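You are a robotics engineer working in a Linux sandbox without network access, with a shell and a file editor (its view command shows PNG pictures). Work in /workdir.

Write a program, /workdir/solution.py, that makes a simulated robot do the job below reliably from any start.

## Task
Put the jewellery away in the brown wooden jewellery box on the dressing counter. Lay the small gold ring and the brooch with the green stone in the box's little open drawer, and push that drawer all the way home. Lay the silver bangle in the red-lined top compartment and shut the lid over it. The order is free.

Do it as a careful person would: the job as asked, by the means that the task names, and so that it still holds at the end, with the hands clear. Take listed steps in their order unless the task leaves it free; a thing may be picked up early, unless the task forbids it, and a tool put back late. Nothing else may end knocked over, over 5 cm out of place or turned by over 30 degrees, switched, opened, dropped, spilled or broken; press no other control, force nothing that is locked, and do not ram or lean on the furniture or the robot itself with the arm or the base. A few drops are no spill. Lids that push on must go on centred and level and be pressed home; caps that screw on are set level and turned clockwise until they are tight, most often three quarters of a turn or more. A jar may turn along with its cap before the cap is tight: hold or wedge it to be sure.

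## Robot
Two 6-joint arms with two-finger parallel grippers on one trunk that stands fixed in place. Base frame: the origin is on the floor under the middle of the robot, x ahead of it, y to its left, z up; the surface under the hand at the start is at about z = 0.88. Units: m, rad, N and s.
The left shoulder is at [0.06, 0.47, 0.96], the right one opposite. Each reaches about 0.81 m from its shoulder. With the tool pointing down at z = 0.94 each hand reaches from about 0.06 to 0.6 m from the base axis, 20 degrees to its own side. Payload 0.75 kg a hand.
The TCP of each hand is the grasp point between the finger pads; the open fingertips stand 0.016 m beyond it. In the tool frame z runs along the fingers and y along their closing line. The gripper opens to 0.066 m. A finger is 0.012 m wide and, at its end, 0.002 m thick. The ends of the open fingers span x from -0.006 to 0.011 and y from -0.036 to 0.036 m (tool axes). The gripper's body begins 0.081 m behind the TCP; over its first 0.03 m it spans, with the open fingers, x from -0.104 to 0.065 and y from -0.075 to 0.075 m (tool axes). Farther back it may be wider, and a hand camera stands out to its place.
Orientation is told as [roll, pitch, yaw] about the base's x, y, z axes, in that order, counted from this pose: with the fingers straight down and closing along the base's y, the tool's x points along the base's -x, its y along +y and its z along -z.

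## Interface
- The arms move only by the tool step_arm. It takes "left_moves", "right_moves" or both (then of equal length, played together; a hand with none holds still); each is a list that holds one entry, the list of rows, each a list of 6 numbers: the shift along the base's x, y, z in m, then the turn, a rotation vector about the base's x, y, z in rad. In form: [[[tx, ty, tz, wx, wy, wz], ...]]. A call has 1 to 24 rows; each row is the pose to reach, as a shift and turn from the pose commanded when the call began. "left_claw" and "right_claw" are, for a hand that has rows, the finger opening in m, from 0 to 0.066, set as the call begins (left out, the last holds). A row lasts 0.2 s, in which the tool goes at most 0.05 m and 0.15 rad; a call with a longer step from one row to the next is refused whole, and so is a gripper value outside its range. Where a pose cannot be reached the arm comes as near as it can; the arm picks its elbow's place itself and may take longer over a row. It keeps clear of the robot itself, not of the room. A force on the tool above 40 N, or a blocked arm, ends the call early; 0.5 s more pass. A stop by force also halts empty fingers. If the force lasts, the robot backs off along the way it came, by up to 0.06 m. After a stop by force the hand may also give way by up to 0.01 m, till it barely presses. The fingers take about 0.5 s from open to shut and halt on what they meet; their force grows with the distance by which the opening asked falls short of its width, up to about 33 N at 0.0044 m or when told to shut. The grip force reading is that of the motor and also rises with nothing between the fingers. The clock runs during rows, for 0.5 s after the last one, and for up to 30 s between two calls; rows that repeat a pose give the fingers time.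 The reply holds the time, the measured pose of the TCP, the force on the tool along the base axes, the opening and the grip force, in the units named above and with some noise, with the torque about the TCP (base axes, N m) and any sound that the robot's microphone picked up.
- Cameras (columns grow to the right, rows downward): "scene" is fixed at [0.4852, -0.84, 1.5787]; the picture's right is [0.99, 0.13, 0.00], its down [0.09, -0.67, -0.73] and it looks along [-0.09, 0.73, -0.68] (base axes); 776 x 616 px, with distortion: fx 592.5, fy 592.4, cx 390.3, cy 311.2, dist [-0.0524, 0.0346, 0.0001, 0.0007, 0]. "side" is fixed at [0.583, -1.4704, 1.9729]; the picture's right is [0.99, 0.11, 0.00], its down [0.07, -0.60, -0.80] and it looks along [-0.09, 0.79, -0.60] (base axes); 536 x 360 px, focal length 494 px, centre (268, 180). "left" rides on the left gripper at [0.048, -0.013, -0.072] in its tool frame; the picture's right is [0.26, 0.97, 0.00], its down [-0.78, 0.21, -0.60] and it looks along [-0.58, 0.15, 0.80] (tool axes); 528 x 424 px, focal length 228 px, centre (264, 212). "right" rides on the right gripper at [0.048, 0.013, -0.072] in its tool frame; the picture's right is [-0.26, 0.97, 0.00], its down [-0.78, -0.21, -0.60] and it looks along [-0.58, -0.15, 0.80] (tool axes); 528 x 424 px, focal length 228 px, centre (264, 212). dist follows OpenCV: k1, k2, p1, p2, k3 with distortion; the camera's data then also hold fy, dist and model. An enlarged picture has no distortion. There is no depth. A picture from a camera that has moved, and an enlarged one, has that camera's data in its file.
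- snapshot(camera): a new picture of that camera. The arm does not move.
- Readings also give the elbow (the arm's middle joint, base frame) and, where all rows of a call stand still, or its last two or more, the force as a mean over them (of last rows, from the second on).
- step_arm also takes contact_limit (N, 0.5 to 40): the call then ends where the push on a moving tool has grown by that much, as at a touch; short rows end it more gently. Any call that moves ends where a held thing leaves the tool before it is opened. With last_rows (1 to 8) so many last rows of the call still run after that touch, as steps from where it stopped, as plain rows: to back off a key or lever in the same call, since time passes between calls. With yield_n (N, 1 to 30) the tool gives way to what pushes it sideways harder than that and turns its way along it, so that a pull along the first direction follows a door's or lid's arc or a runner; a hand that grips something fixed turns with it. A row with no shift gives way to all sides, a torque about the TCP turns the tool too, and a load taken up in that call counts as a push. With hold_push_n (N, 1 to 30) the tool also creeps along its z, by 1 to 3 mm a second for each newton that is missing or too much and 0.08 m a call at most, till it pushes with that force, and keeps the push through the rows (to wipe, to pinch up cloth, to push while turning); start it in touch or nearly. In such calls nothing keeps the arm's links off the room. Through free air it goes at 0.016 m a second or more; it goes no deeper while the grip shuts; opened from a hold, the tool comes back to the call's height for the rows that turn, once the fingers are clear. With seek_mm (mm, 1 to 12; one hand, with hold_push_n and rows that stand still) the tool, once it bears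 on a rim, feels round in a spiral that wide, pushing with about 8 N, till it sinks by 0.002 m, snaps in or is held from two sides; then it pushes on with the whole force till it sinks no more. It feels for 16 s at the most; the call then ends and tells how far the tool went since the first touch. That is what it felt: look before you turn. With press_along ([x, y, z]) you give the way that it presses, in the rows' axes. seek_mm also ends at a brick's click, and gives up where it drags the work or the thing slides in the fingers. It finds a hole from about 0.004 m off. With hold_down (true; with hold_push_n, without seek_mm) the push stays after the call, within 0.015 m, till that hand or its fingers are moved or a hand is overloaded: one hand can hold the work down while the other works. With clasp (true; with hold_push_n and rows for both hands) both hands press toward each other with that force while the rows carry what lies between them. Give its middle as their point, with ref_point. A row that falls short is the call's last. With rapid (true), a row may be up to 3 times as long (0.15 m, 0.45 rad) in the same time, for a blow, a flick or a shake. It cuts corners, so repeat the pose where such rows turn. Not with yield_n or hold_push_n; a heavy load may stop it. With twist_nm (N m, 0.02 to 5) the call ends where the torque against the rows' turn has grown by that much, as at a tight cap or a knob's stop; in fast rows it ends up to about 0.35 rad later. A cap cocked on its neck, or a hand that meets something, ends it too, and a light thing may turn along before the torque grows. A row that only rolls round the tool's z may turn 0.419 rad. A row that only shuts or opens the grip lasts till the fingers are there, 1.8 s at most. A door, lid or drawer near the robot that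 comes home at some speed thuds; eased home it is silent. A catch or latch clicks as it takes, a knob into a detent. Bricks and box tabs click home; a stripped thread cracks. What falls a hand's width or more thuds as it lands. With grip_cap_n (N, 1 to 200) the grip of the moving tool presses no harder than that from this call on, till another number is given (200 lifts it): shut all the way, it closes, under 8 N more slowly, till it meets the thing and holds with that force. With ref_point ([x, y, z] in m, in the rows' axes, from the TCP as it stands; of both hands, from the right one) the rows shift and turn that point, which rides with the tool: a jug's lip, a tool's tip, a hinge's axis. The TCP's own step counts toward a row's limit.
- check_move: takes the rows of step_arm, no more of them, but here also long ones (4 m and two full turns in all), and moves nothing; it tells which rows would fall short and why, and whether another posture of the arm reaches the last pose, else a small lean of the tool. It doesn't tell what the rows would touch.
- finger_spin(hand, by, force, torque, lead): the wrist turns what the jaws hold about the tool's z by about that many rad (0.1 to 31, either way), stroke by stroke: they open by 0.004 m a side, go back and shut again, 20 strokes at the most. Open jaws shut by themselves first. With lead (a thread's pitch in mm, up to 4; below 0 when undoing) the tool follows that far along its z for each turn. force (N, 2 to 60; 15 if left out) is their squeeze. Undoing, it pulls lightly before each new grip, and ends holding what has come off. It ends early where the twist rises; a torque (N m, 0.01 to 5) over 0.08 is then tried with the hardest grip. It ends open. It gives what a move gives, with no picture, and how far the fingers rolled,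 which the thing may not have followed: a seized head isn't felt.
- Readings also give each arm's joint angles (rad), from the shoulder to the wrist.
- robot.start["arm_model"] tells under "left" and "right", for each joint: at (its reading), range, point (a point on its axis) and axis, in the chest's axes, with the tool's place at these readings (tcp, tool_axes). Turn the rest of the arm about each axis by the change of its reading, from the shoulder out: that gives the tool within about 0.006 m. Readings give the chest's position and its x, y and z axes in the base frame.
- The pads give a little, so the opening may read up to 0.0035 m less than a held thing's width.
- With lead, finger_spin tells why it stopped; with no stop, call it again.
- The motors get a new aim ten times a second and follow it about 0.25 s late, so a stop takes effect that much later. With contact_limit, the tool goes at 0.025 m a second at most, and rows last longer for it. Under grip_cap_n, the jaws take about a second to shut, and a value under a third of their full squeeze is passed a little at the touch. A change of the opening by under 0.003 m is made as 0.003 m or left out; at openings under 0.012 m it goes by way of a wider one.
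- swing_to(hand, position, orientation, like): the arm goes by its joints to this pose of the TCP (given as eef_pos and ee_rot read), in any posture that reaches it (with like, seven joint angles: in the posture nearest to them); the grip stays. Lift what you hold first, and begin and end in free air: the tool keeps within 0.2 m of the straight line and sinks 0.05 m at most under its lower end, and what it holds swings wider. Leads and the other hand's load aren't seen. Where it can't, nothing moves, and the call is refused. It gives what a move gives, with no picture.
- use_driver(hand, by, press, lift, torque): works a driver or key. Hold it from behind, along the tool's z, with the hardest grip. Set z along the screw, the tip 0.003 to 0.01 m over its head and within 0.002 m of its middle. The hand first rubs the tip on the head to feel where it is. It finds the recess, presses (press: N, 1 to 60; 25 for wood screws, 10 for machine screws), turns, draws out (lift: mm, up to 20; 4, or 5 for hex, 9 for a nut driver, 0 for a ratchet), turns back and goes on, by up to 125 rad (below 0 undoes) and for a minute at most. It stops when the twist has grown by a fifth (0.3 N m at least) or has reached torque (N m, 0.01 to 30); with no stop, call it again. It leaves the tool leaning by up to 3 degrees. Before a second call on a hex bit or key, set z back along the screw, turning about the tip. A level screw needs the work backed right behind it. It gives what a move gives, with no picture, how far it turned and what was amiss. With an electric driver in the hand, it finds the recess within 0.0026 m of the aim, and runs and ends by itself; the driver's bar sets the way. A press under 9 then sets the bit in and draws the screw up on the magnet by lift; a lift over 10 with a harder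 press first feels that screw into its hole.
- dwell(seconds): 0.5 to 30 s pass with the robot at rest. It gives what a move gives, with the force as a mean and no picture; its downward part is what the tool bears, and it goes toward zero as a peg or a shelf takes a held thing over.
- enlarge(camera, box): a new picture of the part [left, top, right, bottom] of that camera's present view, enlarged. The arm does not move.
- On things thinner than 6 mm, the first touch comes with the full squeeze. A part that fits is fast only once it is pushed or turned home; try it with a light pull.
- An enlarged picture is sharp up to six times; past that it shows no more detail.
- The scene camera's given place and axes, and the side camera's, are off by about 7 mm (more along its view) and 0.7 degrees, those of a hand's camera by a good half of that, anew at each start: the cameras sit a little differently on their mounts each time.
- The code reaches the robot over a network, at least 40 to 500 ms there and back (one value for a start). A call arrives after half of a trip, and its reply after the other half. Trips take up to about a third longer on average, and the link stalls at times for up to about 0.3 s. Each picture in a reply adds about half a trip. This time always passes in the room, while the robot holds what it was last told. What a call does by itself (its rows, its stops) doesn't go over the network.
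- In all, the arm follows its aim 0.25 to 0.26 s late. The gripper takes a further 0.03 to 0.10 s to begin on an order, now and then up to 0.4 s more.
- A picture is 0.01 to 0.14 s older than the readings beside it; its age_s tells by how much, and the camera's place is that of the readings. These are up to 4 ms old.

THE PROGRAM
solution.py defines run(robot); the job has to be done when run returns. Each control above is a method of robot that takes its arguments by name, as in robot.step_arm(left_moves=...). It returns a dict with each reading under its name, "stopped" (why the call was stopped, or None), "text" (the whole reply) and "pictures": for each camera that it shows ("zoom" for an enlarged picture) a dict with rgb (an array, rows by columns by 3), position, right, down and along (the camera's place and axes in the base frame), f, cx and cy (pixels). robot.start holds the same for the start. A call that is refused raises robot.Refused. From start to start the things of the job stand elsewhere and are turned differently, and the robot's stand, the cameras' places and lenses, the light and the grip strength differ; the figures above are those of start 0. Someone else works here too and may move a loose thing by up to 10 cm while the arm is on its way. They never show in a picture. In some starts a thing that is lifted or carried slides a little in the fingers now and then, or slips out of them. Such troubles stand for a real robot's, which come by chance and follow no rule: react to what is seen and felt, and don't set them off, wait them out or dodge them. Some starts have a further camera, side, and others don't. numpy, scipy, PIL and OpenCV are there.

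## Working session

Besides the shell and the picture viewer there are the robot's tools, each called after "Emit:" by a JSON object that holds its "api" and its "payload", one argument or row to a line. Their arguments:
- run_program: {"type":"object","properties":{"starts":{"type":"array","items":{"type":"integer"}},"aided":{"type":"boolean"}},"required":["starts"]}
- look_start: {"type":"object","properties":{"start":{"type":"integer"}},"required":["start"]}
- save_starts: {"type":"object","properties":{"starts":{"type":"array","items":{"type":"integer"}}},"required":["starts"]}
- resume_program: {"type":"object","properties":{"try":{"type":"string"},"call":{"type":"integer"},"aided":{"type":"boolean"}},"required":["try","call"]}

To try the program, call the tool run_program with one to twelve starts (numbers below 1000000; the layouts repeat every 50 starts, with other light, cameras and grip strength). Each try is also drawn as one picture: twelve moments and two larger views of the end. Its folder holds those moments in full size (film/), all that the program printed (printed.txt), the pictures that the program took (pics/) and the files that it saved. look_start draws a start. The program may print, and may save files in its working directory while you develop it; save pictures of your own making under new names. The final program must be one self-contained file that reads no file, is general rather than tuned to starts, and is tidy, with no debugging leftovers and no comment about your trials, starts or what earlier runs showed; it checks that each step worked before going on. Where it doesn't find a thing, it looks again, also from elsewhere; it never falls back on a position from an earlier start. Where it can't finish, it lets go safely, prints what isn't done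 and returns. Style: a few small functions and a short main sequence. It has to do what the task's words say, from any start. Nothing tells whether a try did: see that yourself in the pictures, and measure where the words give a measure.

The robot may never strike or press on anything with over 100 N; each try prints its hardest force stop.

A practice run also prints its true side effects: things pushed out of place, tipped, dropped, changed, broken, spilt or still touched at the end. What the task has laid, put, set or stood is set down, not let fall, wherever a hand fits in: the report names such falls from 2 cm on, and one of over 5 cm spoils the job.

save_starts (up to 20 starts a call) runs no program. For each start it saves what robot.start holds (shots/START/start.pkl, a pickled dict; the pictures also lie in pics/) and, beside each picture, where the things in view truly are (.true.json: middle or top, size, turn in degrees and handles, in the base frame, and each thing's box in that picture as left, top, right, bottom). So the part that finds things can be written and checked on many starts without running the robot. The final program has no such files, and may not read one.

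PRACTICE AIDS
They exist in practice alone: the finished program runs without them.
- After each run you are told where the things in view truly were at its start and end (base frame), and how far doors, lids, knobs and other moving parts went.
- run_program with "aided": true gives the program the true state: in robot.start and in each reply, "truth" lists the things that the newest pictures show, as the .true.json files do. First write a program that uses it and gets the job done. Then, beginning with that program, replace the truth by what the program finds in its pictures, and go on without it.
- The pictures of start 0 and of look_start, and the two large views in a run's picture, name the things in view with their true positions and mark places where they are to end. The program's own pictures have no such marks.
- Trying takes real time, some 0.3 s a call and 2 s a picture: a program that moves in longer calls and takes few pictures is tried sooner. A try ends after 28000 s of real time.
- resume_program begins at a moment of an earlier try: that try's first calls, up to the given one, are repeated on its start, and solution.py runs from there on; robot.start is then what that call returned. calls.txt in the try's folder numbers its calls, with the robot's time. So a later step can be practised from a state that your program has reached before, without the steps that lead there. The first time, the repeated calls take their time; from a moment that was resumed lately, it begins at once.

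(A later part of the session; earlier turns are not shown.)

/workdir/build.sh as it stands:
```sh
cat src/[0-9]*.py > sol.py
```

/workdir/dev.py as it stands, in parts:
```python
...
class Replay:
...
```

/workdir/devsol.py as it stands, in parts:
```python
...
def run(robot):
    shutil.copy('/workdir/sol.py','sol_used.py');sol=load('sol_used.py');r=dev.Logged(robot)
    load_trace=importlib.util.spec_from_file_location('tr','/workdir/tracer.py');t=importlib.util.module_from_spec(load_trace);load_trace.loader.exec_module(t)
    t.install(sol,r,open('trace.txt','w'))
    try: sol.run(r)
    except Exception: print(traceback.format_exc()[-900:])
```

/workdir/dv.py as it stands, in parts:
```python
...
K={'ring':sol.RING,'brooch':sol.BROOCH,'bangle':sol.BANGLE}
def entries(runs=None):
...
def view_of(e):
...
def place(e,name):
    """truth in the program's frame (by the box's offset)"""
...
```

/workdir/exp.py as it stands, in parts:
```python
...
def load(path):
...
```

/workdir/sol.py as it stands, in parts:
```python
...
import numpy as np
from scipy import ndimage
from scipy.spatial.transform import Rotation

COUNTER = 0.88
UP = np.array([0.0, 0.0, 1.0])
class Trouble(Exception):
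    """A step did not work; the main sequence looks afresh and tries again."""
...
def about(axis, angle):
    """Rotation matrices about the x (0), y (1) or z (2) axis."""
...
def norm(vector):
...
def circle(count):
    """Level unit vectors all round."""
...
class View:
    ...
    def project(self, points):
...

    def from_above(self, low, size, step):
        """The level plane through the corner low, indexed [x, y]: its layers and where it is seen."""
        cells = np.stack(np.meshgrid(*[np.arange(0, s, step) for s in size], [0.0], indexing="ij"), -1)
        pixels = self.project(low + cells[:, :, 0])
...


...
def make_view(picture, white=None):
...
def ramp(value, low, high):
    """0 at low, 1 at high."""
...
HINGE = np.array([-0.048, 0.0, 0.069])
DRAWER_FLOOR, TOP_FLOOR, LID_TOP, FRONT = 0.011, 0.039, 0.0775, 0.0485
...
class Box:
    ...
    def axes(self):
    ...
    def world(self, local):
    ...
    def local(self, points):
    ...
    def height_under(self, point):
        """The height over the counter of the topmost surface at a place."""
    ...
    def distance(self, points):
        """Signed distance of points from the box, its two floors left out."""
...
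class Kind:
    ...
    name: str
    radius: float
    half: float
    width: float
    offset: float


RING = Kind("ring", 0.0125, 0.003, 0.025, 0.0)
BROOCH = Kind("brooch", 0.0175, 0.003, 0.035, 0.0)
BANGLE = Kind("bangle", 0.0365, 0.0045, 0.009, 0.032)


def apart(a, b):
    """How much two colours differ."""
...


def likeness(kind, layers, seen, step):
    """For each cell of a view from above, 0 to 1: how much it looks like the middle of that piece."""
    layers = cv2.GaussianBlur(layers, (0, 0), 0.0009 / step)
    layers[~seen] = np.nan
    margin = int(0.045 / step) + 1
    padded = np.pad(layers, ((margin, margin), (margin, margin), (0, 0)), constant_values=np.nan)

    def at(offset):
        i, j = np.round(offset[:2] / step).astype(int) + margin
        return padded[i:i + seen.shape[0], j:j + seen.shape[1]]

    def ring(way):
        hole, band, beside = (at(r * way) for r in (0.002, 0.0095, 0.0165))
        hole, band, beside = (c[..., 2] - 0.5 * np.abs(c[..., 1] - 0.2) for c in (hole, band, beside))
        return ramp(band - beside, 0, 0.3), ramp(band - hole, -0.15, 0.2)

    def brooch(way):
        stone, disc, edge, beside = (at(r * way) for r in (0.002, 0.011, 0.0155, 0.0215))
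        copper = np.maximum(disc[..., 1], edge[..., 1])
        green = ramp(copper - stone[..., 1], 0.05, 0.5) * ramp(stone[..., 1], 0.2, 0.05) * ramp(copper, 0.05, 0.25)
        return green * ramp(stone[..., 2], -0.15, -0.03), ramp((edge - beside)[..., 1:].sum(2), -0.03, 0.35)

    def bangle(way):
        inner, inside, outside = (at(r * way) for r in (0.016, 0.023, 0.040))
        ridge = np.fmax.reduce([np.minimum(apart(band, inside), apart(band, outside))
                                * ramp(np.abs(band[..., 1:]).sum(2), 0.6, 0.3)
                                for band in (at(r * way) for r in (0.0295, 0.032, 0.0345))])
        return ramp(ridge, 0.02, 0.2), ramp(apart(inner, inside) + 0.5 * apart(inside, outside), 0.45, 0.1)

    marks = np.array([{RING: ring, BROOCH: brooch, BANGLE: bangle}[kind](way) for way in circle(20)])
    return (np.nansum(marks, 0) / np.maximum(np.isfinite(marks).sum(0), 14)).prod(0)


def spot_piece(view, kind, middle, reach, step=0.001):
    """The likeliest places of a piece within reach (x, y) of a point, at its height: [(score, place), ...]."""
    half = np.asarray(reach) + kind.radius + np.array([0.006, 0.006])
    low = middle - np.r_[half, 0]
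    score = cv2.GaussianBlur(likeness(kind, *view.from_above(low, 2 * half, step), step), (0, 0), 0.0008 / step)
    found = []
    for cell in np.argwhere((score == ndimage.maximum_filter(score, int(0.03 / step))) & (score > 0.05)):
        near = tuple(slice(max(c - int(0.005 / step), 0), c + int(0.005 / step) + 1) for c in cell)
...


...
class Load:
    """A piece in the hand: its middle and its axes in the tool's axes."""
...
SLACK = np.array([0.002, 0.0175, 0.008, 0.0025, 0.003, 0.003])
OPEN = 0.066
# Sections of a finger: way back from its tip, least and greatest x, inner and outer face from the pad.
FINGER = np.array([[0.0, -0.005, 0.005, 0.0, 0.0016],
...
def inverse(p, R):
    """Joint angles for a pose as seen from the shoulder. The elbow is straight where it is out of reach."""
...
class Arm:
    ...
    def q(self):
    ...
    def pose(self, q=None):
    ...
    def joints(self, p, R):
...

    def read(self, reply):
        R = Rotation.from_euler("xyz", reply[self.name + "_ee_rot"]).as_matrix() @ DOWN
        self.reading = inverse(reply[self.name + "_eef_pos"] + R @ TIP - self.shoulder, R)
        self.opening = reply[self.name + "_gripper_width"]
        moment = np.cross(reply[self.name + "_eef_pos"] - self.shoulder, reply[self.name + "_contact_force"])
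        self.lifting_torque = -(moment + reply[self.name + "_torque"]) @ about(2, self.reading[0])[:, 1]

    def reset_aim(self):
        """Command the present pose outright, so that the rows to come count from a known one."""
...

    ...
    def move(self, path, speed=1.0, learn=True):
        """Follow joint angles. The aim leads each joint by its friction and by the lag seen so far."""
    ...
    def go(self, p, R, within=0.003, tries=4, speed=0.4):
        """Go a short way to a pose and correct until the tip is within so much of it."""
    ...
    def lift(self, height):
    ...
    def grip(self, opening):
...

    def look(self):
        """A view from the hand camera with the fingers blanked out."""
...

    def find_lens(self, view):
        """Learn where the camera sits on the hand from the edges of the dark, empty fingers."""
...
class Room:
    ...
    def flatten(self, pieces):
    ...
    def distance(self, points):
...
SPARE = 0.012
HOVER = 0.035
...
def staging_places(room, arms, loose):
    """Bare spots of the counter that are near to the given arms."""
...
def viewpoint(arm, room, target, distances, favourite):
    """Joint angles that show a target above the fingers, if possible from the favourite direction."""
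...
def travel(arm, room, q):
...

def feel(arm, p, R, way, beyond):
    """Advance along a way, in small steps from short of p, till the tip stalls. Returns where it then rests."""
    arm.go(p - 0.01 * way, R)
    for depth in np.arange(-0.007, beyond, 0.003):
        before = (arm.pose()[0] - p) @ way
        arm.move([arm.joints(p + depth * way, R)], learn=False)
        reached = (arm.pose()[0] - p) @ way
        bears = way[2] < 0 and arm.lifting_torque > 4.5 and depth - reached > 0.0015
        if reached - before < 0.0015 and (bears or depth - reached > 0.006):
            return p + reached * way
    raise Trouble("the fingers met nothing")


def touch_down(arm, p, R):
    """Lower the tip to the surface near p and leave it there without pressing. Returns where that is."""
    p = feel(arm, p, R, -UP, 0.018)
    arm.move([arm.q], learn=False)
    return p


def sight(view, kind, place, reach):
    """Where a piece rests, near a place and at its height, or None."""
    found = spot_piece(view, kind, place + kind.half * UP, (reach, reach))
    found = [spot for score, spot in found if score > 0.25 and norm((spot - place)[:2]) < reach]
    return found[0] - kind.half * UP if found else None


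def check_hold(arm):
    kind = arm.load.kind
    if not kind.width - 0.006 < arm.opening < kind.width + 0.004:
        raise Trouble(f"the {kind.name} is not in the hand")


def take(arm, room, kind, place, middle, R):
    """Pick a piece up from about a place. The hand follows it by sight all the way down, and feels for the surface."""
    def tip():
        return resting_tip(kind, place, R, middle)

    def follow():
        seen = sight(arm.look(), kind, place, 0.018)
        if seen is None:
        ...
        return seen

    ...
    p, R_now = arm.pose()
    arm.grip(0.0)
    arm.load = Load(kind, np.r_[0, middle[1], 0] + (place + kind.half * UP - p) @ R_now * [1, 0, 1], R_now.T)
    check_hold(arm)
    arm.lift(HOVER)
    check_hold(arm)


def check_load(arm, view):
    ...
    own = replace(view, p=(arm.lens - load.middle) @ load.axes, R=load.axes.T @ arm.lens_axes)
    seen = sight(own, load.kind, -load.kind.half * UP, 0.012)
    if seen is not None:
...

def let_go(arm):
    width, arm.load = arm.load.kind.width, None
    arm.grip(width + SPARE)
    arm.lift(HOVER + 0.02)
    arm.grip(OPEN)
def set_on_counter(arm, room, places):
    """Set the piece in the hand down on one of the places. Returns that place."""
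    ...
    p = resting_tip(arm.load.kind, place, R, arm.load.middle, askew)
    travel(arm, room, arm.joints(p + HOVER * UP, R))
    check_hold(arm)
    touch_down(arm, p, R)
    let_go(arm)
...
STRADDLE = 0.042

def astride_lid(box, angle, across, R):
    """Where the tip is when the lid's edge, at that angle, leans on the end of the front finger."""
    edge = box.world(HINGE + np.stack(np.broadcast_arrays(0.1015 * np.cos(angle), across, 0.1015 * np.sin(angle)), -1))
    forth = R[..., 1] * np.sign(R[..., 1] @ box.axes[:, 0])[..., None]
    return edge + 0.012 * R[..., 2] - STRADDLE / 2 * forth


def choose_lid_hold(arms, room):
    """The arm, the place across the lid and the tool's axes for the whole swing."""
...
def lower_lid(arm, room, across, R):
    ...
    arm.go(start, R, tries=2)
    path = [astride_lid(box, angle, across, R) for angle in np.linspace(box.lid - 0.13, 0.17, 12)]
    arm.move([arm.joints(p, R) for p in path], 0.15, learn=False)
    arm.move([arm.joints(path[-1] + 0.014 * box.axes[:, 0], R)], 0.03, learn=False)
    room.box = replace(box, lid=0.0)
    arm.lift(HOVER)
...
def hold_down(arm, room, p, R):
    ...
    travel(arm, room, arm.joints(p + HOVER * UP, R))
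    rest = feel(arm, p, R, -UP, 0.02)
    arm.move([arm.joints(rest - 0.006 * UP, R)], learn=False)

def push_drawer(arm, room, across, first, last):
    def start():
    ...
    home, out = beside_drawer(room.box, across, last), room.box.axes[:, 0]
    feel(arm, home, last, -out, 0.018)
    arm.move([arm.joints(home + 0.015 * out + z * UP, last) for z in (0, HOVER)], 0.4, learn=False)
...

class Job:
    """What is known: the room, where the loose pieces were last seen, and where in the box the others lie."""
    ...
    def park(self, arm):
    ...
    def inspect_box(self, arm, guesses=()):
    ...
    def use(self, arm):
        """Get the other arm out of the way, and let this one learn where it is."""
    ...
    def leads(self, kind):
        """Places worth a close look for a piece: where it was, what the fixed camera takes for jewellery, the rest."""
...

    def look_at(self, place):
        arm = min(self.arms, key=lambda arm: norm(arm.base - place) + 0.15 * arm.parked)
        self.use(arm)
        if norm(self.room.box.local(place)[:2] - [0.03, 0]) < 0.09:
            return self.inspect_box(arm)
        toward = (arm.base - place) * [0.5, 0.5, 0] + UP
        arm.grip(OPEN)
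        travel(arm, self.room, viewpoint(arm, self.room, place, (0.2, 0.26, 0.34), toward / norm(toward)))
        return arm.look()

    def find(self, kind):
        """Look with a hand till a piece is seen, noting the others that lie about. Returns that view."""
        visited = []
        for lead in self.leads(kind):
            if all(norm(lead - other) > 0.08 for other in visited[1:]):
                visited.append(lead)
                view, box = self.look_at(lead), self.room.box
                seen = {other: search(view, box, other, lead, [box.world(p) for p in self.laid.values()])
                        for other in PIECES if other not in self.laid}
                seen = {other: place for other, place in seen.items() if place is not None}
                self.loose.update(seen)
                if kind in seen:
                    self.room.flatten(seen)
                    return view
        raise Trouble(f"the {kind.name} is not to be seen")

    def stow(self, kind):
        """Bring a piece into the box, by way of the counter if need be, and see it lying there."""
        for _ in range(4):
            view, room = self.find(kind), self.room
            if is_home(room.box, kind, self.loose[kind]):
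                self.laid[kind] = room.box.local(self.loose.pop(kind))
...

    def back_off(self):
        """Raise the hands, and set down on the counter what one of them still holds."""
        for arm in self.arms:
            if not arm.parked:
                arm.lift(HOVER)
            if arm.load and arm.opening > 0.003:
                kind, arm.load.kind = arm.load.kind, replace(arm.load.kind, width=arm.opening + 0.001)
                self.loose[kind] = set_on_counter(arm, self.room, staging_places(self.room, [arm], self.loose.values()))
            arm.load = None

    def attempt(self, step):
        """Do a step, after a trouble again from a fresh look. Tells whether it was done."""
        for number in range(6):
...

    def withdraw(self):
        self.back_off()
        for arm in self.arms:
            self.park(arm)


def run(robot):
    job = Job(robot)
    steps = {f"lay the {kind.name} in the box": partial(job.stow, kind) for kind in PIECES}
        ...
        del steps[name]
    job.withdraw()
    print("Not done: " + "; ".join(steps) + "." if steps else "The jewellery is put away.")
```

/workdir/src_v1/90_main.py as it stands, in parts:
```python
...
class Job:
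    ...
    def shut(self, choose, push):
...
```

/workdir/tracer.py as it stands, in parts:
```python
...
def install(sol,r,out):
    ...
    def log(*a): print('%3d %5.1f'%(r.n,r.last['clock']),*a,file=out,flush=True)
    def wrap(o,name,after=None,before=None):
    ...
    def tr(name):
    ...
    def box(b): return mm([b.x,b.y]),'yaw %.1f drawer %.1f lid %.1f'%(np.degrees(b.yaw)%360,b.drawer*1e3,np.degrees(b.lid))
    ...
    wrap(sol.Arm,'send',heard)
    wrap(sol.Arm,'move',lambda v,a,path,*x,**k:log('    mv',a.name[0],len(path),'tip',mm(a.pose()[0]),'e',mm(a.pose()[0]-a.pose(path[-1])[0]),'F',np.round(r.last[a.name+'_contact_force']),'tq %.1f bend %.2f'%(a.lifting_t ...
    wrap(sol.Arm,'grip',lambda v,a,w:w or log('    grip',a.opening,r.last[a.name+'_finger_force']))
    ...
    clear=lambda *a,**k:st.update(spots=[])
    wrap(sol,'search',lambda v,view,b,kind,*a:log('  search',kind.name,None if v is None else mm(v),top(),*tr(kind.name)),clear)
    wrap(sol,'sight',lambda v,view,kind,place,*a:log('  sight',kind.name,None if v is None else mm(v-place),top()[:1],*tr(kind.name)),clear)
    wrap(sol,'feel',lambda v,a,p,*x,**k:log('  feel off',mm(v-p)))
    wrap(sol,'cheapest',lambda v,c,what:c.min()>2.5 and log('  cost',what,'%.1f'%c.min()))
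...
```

View /workdir/v/o.png

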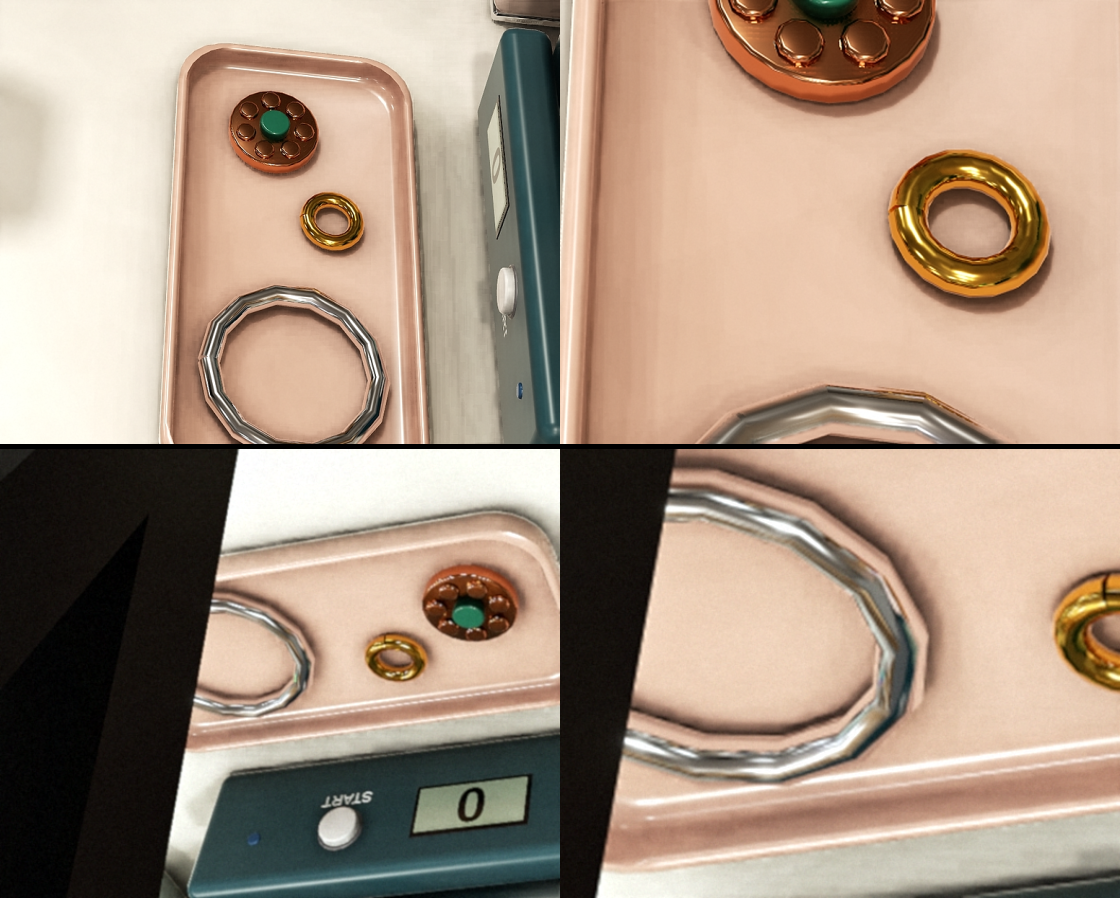

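```bash
cd /workdir; cp -r src src_v2; python - <<'E'
import re
def sub(f,a,b):
    s=open('src/'+f).read();assert s.count(a)==1,(f,a,s.count(a));open('src/'+f,'w').write(s.replace(a,b))
def between(f,a,b,new):
    s=open('src/'+f).read();i=s.index(a);j=s.index(b,i);open('src/'+f,'w').write(s[:i]+new+s[j:])
sub('10_head.py','from scipy import ndimage\n','from scipy import ndimage, signal\n')
sub('20_pictures.py','''    def from_above(self''','''    def frame(self, middle, radius):
        """The part of the picture that shows a level circle: left, top, right, bottom."""
        pixels = self.project(middle + radius * circle(8))
        return np.clip(np.r_[pixels.min(0), pixels.max(0)], 0, self.clear.shape[::-1] * 2).astype(int).tolist()

    def from_above(self''')
between('40_pieces.py','def apart','def spot_piece','''def likeness(kind, layers, seen, step):
    """For each cell of a view from above, 0 to 1: how much it looks like the middle of that piece.

    A piece is told by edges that run round it at its radii, given here in mm, and by its colours.
    """
    layers = cv2.GaussianBlur(layers * np.float32([0.5, 1, 1]), (0, 0), 0.0006 / step)
    seen = ndimage.binary_erosion(seen, iterations=2).astype(np.float32)
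    along, across = np.gradient(layers, step * 1000, axis=(0, 1))
    power = (along ** 2 + across ** 2).sum(2)
    grain = ((along + 1j * across) ** 2).sum(2) / (power + 0.02 ** 2)
    light, red, yellow, busy = *np.moveaxis(layers, 2, 0), np.log(np.sqrt(power) + 0.015)
    count = int((kind.radius + 0.008) / step)
    ticks = np.arange(-count, count + 1) * step * 1000
    offsets = ticks[:, None] + 1j * ticks

    def mean(image, inner, outer, twist=0):
        band = ramp(np.minimum(np.abs(offsets) - inner, outer - np.abs(offsets)), -0.5, 0.5)
        total = signal.fftconvolve(image * seen, band * np.exp(-1j * twist * np.angle(offsets)), "same").real
        return total / np.maximum(signal.fftconvolve(seen, band, "same"), band.sum() / 2)

    def roundness(*radii):
        return (mean(grain, *radii, 2) + 2 * mean(grain ** 2 / (np.abs(grain) + 1e-6), *radii, 4)) / 3

    if kind is RING:
        gold = mean(yellow, 7, 12)
        marks = [ramp(0.7 * roundness(10.5, 13) + 0.3 * roundness(5, 7.5), 0.12, 0.5),
                 ramp(gold, 0.1, 0.22),
                 ramp(gold - mean(yellow, 14.5, 18), -0.15, 0.15),
                 ramp(gold - mean(yellow, 0, 4), -0.3, -0.05),
                 ramp(mean(red, 7, 12) - mean(red, 0, 4), 0.55, 0.3),
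                 ramp(mean(busy, 6, 13) - mean(busy, 15.5, 20), 0.2, 0.9)]
    elif kind is BROOCH:
        copper, stone = mean(red, 9, 16), mean(red, 0, 4.5)
        marks = [ramp(roundness(16, 18.5), 0.1, 0.45),
                 ramp(copper, 0.03, 0.15),
                 ramp(copper - stone, 0.05, 0.25) * ramp(stone, 0.25, 0.1) * ramp(mean(yellow, 0, 4.5), 0, 0.12),
                 ramp(mean(busy, 8, 18) - mean(busy, 20.5, 25), 0.2, 0.7)]
    else:
        marks = [ramp(np.minimum(roundness(27.5, 31), roundness(33, 36)), 0.15, 0.65),
                 ramp(np.abs(mean(red, 29, 35)) + np.abs(mean(yellow, 29, 35)), 0.8, 0.55),
                 ramp(norm(np.dstack([mean(c, 12, 25) - mean(c, 39, 44) for c in (light, red, yellow)])), 1.2, 0.3) / 2 + 0.5]
    return np.prod(marks, 0)


''')
E
sh build.sh; cat > det3.py <<'E'
import dv,sol,numpy as np,sys,time
from sol import norm
res={}
for e in dv.entries(sys.argv[1:]):
    if e['run']=='009_start0' and e['n']>150: continue
    by=e['by'];ctx='held' if e['load'] else 'take' if 'take' in by else 'find' if 'find' in by else None
    if not ctx: continue
    v=dv.view_of(e)
    for name,k in dv.K.items():
        t=dv.place(e,name)
        if ctx=='held' and name!=e['load'][0]: continue
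        if ctx=='take' and norm((t-e['tip'][0])[:2])>k.offset+0.02: continue
        if ctx=='find' and (name not in e['fresh'] or norm(t-e['p'])>.3): continue
        f=sol.spot_piece(v,k,t,(.02,.02) if ctx!='find' else (.1,.1))
        ok=[x for x in f if norm(x[1]-t)<.018];bad=[x[0] for x in f if not ok or x is not ok[0]]
        res.setdefault((ctx,name),[]).append('%s:%d %.2f/%.2f%s'%(e['run'][9:],e['n'],ok[0][0] if ok else 0,max(bad+[0]),((ok[0][1]-t)[:2]*1e3).round().astype(int) if ok else ''))
for k in sorted(res): print(k,' '.join(res[k]))
E
time python det3.py
```

```text
('find', 'bangle') 0:12 0.82/0.13[-14  -9] 0:21 0.77/0.08[-13  -1] 0:54 1.00/0.11[1 0] 0:86 1.00/0.10[1 0] 0:128 1.00/0.07[1 0] 0:133 1.00/0.09[2 0] 0:139 0.00/0.08 0:143 0.99/0.08[0 0] 0:146 0.00/0.09 14:12 0.76/0.09[ 2 -3] 14:41 1.00/0.00[0 0] 14:70 1.00/0.00[ 0 -1] 14:109 1.00/0.08[1 0] 22:12 0.62/0.08[-8 -5] 22:40 0.59/0.00[-4  3] 22:72 0.92/0.00[-1 -1] 22:103 0.00/0.00 22:132 0.81/0.07[0 0] 22:135 0.00/0.00 22:172 0.00/0.00 22:205 0.86/0.07[0 0] 22:211 0.93/0.07[-1 -1] 22:215 0.00/0.05 22:218 0.00/0.00 22:221 0.88/0.00[0 0]
('find', 'brooch') 0:12 1.00/0.00[-11  -6] 0:21 0.00/0.00 0:57 1.00/0.00[-7 -3] 0:86 0.99/0.00[-2  1] 0:128 0.99/0.00[-2  0] 0:133 0.98/0.00[-2  0] 0:139 0.00/0.00 0:143 0.63/0.00[-1 -1] 14:12 1.00/0.00[ 2 -1] 14:44 1.00/0.43[1 0] 14:70 0.98/0.00[-1 -1] 14:109 0.65/0.00[ 0 -1] 22:12 1.00/0.00[-6 -7] 22:76 1.00/0.24[-5 -6] 22:103 1.00/0.00[-3  2] 22:132 0.95/0.00[ 1 -1] 22:135 0.00/0.00 22:205 0.98/0.00[1 0] 22:211 0.99/0.00[ 1 -1] 22:215 0.00/0.00 22:218 0.00/0.00 22:221 0.93/0.00[2 0]
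('find', 'ring') 0:12 0.98/0.20[-12  -7] 0:21 0.98/0.00[-14  -2] 0:57 0.98/0.10[-7 -4] 0:89 0.97/0.00[-10  -6] 0:128 0.42/0.18[0 1] 0:133 0.52/0.09[0 0] 0:139 0.00/0.00 0:143 0.39/0.07[0 0] 0:146 0.00/0.00 14:12 0.97/0.16[ 2 -1] 14:44 0.99/0.15[ 1 -1] 14:73 0.98/0.00[ 0 -1] 14:109 0.88/0.20[ 0 -1] 22:12 0.99/0.16[-8 -6] 22:76 0.98/0.18[-7 -5] 22:141 0.98/0.00[-6 -6] 22:172 0.99/0.00[-3  1] 22:205 0.24/0.07[ 3 -1] 22:211 0.37/0.26[ 1 -1] 22:215 0.00/0.00 22:218 0.00/0.00 22:221 0.73/0.14[ 3 -1]
('held', 'bangle') 0:40 0.68/0.00[ 1 -2] 0:45 0.71/0.00[ 0 -2] 14:28 0.69/0.00[ 0 -2] 14:33 0.77/0.00[ 0 -1] 22:61 0.67/0.00[-1  1] 22:64 0.74/0.00[-1  0]
('held', 'brooch') 0:73 0.65/0.00[1 1] 0:77 0.56/0.00[2 4] 14:60 0.68/0.00[-2 -2] 14:62 0.48/0.00[-1 -1] 22:121 0.65/0.00[ 0 -2] 22:124 0.98/0.00[-1 -2]
('held', 'ring') 0:114 0.54/0.00[-2 -2] 0:118 0.48/0.00[0 1] 14:98 0.41/0.00[-2 -1] 14:101 0.31/0.00[-1 -1] 22:195 0.91/0.11[ 0 -1] 22:197 0.97/0.05[ 0 -1]
('take', 'bangle') 0:15 0.75/0.08[-15  -4] 0:24 0.94/0.00[-14  -4] 0:28 0.87/0.00[-13  -3] 0:34 0.81/0.00[-12  -3] 14:15 0.92/0.00[-1  0] 14:17 0.90/0.00[-2  0] 14:23 0.88/0.00[-2  0] 22:15 0.66/0.00[-9 -2] 22:17 0.77/0.00[-8 -2] 22:25 0.64/0.00[-8 -4] 22:48 0.68/0.00[ 1 -1] 22:50 0.66/0.00[ 0 -1] 22:56 0.49/0.00[ 2 -1]
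('take', 'brooch') 0:60 1.00/0.06[-7  0] 0:62 0.99/0.05[-8 -1] 0:69 0.99/0.08[-7  0] 14:47 0.99/0.09[ 0 -1] 14:50 0.99/0.09[ 0 -1] 14:56 0.85/0.10[1 0] 22:79 1.00/0.05[-7 -4] 22:81 1.00/0.00[-8 -4] 22:88 1.00/0.00[-7 -4] 22:108 0.99/0.00[-2 -4] 22:111 0.96/0.00[-1 -4] 22:117 0.79/0.00[-3 -4]
('take', 'ring') 0:92 0.98/0.00[-8 -4] 0:94 0.97/0.00[-7 -4] 0:100 0.80/0.00[-7 -4] 0:103 0.94/0.00[-8 -4] 0:110 0.69/0.00[-6 -4] 14:76 0.99/0.00[ 3 -4] 14:78 0.98/0.00[ 3 -4] 14:84 0.93/0.00[ 4 -4] 14:87 0.99/0.00[ 3 -4] 14:94 0.85/0.00[ 4 -3] 22:144 1.00/0.00[-9 -4] 22:146 0.99/0.00[-9 -5] 22:155 0.96/0.00[-9 -5] 22:177 0.99/0.00[ 1 -2] 22:182 0.99/0.00[ 1 -3] 22:190 0.98/0.00[ 2 -3]
real	0m6.690s
user	0m6.087s
sys	0m0.705s
```

```bash
cd /workdir; cat > ed.py <<'E'
def sub(f,a,b):
    s=open('src/'+f).read();assert s.count(a)==1,(f,a,s.count(a));open('src/'+f,'w').write(s.replace(a,b))
def between(f,a,b,new):
    s=open('src/'+f).read();i=s.index(a);j=s.index(b,i);open('src/'+f,'w').write(s[:i]+new+s[j:])
E
python - <<'E'
from ed import *
between('50_arm.py','    def look(self):','        on_hand','''    def look(self, frame=None):
        """A view from the hand camera, or an enlarged part of it, with the fingers blanked out."""
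        reply = self.robot.enlarge(camera=self.name, box=frame) if frame else self.robot.snapshot(camera=self.name)
        view = make_view(reply["pictures"]["zoom" if frame else self.name], self.white)
        R = view.R @ self.lens_axes.T
        self.reading = inverse(view.p - R @ self.lens_given - self.shoulder, R)
        if not frame and self.opening > OPEN - 0.002 and np.trace(self.lens_spread) > 0.0007 ** 2:
            self.find_lens(view)
''')
between('50_arm.py','        moment = np.cross','    def reset_aim','''        lever = reply[self.name + "_eef_pos"] - self.shoulder
        moment = np.cross(lever, reply[self.name + "_contact_force"]) + reply[self.name + "_torque"]
        self.bearing = (-moment @ about(2, self.reading[0])[:, 1] - SHOULDER_FRICTION) / norm(lever[:2])

''')
sub('50_arm.py','OPEN = 0.066\n','SHOULDER_FRICTION = 4.5\nOPEN = 0.066\n')
sub('50_arm.py','''    def read(self, reply):
''','''    def read(self, reply):
        """Take in the readings. The bearing is the downward push, as told by the shoulder's torque beyond its friction."""
''')
between('80_steps.py','def feel','def take','''def feel(arm, p, R, way, beyond):
    """Advance along a way, in small steps from short of p. Returns where the tip stalls, or None if it gets beyond."""
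    arm.go(p - 0.01 * way, R)
    for depth in np.arange(-0.007, beyond + 0.01, 0.003):
        before = (arm.pose()[0] - p) @ way
        arm.move([arm.joints(p + depth * way, R)], learn=False)
        reached = (arm.pose()[0] - p) @ way
        bears = way[2] < 0 and arm.bearing > 0 and depth - reached > 0.0015
        if reached - before < 0.0015 and (bears or depth - reached > 0.007):
            return p + reached * way
        if reached > beyond:
            break
    return None


def touch_down(arm, p, R):
    """Lower the tip to the surface near p. Returns where that is."""
    rest = feel(arm, p, R, -UP, 0.018)
    if rest is None:
        raise Trouble("the fingers met nothing")
    arm.move([arm.q], learn=False)
    return rest


def sight(view, kind, place, reach, least):
    """Where a piece rests, near a place and at its height, or None where nothing has the least likeness."""
    found = spot_piece(view, kind, place + kind.half * UP, (reach, reach))
    found = [spot for score, spot in found if score > least and norm((spot - place)[:2]) < reach]
    return found[0] - kind.half * UP if found else None


def check_hold(arm):
    if not arm.load.kind.fits(arm.opening):
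        raise Trouble(f"the {arm.load.kind.name} is not in the hand")


''')
sub('40_pieces.py','''    offset: float

''','''    offset: float

    def fits(self, opening):
        """Whether the shut fingers may have this piece between them."""
        return 0.8 * self.width - 0.002 < opening < self.width + 0.003

''')
s=open('src/80_steps.py').read().replace('sight(arm.look(), kind, place, 0.018)','sight(arm.look(), kind, place, 0.018, 0.3)').replace('-load.kind.half * UP, 0.012)','-load.kind.half * UP, 0.015, 0.25)');open('src/80_steps.py','w').write(s)
between('80_steps.py','    arm.grip(0.0)\n    arm.load','    arm.lift(HOVER)\n    check','''    arm.grip(0.0)
    if not kind.fits(arm.opening):
        arm.grip(kind.width + SPARE)
        raise Trouble(f"the fingers missed the {kind.name}")
    arm.load = Load(kind, np.r_[0, middle[1], 0] + (place + kind.half * UP - p) @ R_now * [1, 0, 1], R_now.T)
''')
between('80_steps.py','def astride_lid','def choose_lid_hold','''def astride_lid(box, angle, across, R):
    """Where the tip is when the lid's edge, at that angle, leans on the front finger: on its very end when nearly shut."""
    edge = box.world(HINGE + np.stack(np.broadcast_arrays(0.1015 * np.cos(angle), across, 0.1015 * np.sin(angle)), -1))
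    forth = R[..., 1] * np.sign(R[..., 1] @ box.axes[:, 0])[..., None]
    return edge + np.interp(angle, [0, 0.2], [0.003, 0.012]) * R[..., 2] - STRADDLE / 2 * forth


''')
between('80_steps.py','    path = [astride_lid','    room.box = replace(box, lid=0.0)','''    path = [astride_lid(box, angle, across, R) for angle in np.linspace(box.lid - 0.13, 0.05, 14)]
    arm.move([arm.joints(p, R) for p in path], 0.15, learn=False)
    arm.move([arm.joints(path[-1] + 0.012 * box.axes[:, 0], R)], 0.04, learn=False)
''')
between('80_steps.py','    rest = feel(arm, p, R, -UP, 0.02)','def push_drawer','''    rest = touch_down(arm, p, R)
    for depth in np.arange(0.004, 0.021, 0.003):
        arm.move([arm.joints(rest - depth * UP, R)], learn=False)
        if arm.bearing > 7:
            break


''')
sub('80_steps.py','feel(arm, home, last, -out, 0.018)','feel(arm, home, last, -out, 0.004)')
between('90_main.py','SURE =','class Job','''

def candidates(view, box, kind, around, taken):
    """Where a piece may lie near a point, on the counter or in or on the box: [(score, place), ...], best first."""
    found = []
    for height in (0.002, DRAWER_FLOOR, LID_TOP if box.lid < 0.1 else TOP_FLOOR):
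        if height < 0.005 or box.distance(around) < 0.1:
            for score, spot in spot_piece(view, kind, np.r_[around[:2], COUNTER + height + kind.half], (0.13, 0.13)):
                rests = abs(box.height_under(spot) - height) < 0.004 and (height > 0.005 or box.distance(spot) > kind.radius - 0.004)
                if rests and all(norm(spot - box.world(other)) > 0.02 for other in taken):
                    found.append((score, spot - kind.half * UP))
    return sorted(found, key=lambda pair: -pair[0])


''')
between('90_main.py','    def look_at','    def stow','''    def look_at(self, place):
        """The nearer arm, and its view of a place."""
        arm = min(self.arms, key=lambda arm: norm(arm.base - place) + 0.15 * arm.parked)
        self.use(arm)
        if norm(self.room.box.local(place)[:2] - [0.03, 0]) < 0.09:
            return arm, self.inspect_box(arm)
        toward = (arm.base - place) * [0.5, 0.5, 0] + UP
        arm.grip(OPEN)
        travel(arm, self.room, viewpoint(arm, self.room, place, (0.2, 0.26, 0.34), toward / norm(toward)))
        return arm, arm.look()

    def find(self, kind):
        """Look with a hand till a piece is seen in an enlarged picture, noting others that lie about. Returns the view."""
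        visited = []
        for lead in self.leads(kind):
            if any(norm(lead - other) < 0.08 for other in visited[1:]):
                continue
            visited.append(lead)
            arm, view = self.look_at(lead)
            found = {other: candidates(view, self.room.box, other, lead, self.laid.values())
                     for other in PIECES if other not in self.laid}
            seen = {other: pairs[0][1] for other, pairs in found.items() if pairs and pairs[0][0] > 0.7}
            for _, place in found[kind][:3]:
                seen[kind] = sight(arm.look(view.frame(place, kind.radius + 0.025)), kind, place, 0.012, 0.4)
                if seen[kind] is not None:
                    self.loose.update(seen)
                    self.room.flatten(seen)
                    return view
        raise Trouble(f"the {kind.name} is not to be seen")

''')
between('90_main.py','    def back_off','    def attempt','''    def back_off(self):
        """Raise the hands, and set down on the counter what one of them still holds."""
        for arm in self.arms:
            if arm.load and arm.opening < 0.003:
                self.loose[arm.load.kind], arm.load = np.r_[arm.pose()[0][:2], COUNTER], None
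            if not arm.parked:
                arm.lift(HOVER)
            if arm.load:
                kind = arm.load.kind
                self.loose[kind] = set_on_counter(arm, self.room, staging_places(self.room, [arm], self.loose.values()))

''')
between('90_main.py','    def withdraw','def run','''    def withdraw(self):
        if any(arm.load for arm in self.arms):
            raise Trouble("a hand is not empty")
        for arm in self.arms:
            self.park(arm)


''')
sub('90_main.py','    job.withdraw()\n','    job.attempt(job.withdraw)\n')
sub('80_steps.py','''    travel(arm, room, arm.joints(p + HOVER * UP, R))
    check_hold(arm)
    touch_down''','''    travel(arm, room, arm.joints(p + HOVER * UP, R))
    touch_down''')
sub('80_steps.py','''    width, arm.load = arm.load.kind.width, None
    arm.grip(width + SPARE)
''','''    width, arm.load = max(arm.load.kind.width, arm.opening), None
    arm.grip(width + SPARE)
''')
s=open('tracer.py').read()
s=s.replace("'tq %.1f bend %.2f'%(a.lifting_torque,a.q[2])","'bear %.1f bend %.2f'%(a.bearing,a.q[2])")
s=s.replace("""wrap(sol,'search',lambda v,view,b,kind,*a:log('  search',kind.name,None if v is None else mm(v),top(),*tr(kind.name)),clear)""","""wrap(sol,'candidates',lambda v,view,b,kind,*a:log('  cand',kind.name,[(round(s,2),mm(p).round().astype(int).tolist()) for s,p in v[:2]],*tr(kind.name)[:2]))""")
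s=s.replace("log('  feel off',mm(v-p))","log('  feel off',None if v is None else mm(v-p))")
open('tracer.py','w').write(s)
E
sh build.sh; python -c "import sol"; sed -n '/def back_off/,$p' sol.py
```

```text
    def back_off(self):
        """Raise the hands, and set down on the counter what one of them still holds."""
        for arm in self.arms:
            if arm.load and arm.opening < 0.003:
                self.loose[arm.load.kind], arm.load = np.r_[arm.pose()[0][:2], COUNTER], None
            if not arm.parked:
                arm.lift(HOVER)
            if arm.load:
                kind = arm.load.kind
                self.loose[kind] = set_on_counter(arm, self.room, staging_places(self.room, [arm], self.loose.values()))

    def attempt(self, step):
        """Do a step, after a trouble again from a fresh look. Tells whether it was done."""
        for number in range(6):
            try:
                if number:
                    self.back_off()
                if number or not self.room:
                    self.survey()
                step()
                return True
            except (Trouble, self.robot.Refused) as trouble:
                print(f"Trouble: {trouble}.")
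        return False

    def withdraw(self):
        if any(arm.load for arm in self.arms):
            raise Trouble("a hand is not empty")
        for arm in self.arms:
            self.park(arm)


def run(robot):
    job = Job(robot)
    steps = {f"lay the {kind.name} in the box": partial(job.stow, kind) for kind in PIECES}
    steps.update({"shut the lid": job.shut_lid, "shut the drawer": job.shut_drawer})
    for arm in job.arms:
        arm.reset_aim()
    for name in list(steps):
        if not job.attempt(steps[name]):
            break
        del steps[name]
    job.attempt(job.withdraw)
    print("Not done: " + "; ".join(steps) + "." if steps else "The jewellery is put away.")
```

```bash
cd /workdir; python - <<'E'
from ed import *
sub('90_main.py','''            if arm.load and arm.opening < 0.003:
                self.loose[arm.load.kind], arm.load = np.r_[arm.pose()[0][:2], COUNTER], None
            if not arm.parked:
                arm.lift(HOVER)
''','''            if not arm.parked:
                arm.lift(HOVER)
            if arm.load and arm.opening < 0.003:
                self.loose[arm.load.kind], arm.load = np.r_[arm.pose()[0][:2], COUNTER], None
''')
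E
sh build.sh
python - <<'E'
import sol,dev,importlib,tracer,io
r=dev.Replay('009_start14');tracer.install(sol,r,open('/tmp/t.txt','w'))
import os;os.chdir('/tmp')
try: sol.run(r)
except dev.End as e: print(e)
print(open('/tmp/t.txt').read()[-900:])
E
```

```text
12 swing_to
  3   4.5     mv r 1 tip [ 186.6 -629.8 1134.7] e [-2.4  2.7  6.3] F [ 5. -6. 11.] bear -19.6 bend 1.59
  4   6.6     mv l 1 tip [ 189.5  627.7 1132.7] e [ 0.6 -4.8  4.3] F [ 6.  6. 11.] bear -21.2 bend 1.60
  5   6.6 box [350.   -4.4] yaw 209.6 drawer 59.3 lid 85.0 share 0.99 T [353. -17.] 210.0 0.06 85.0
  8  17.1     mv r 4 tip [ 315.3  -60.6 1075. ] e [-0.1 -3.1 -2.4] F [-13. -17. -11.] bear -15.0 bend 0.81
  9  17.1   see_box r [0.94] dtip [-1.9  7.1  1.9] [349.9  -4.7] yaw 209.8 drawer 60.0 lid 85.0 T [353. -17.] 210.0 0.06 85.0
```

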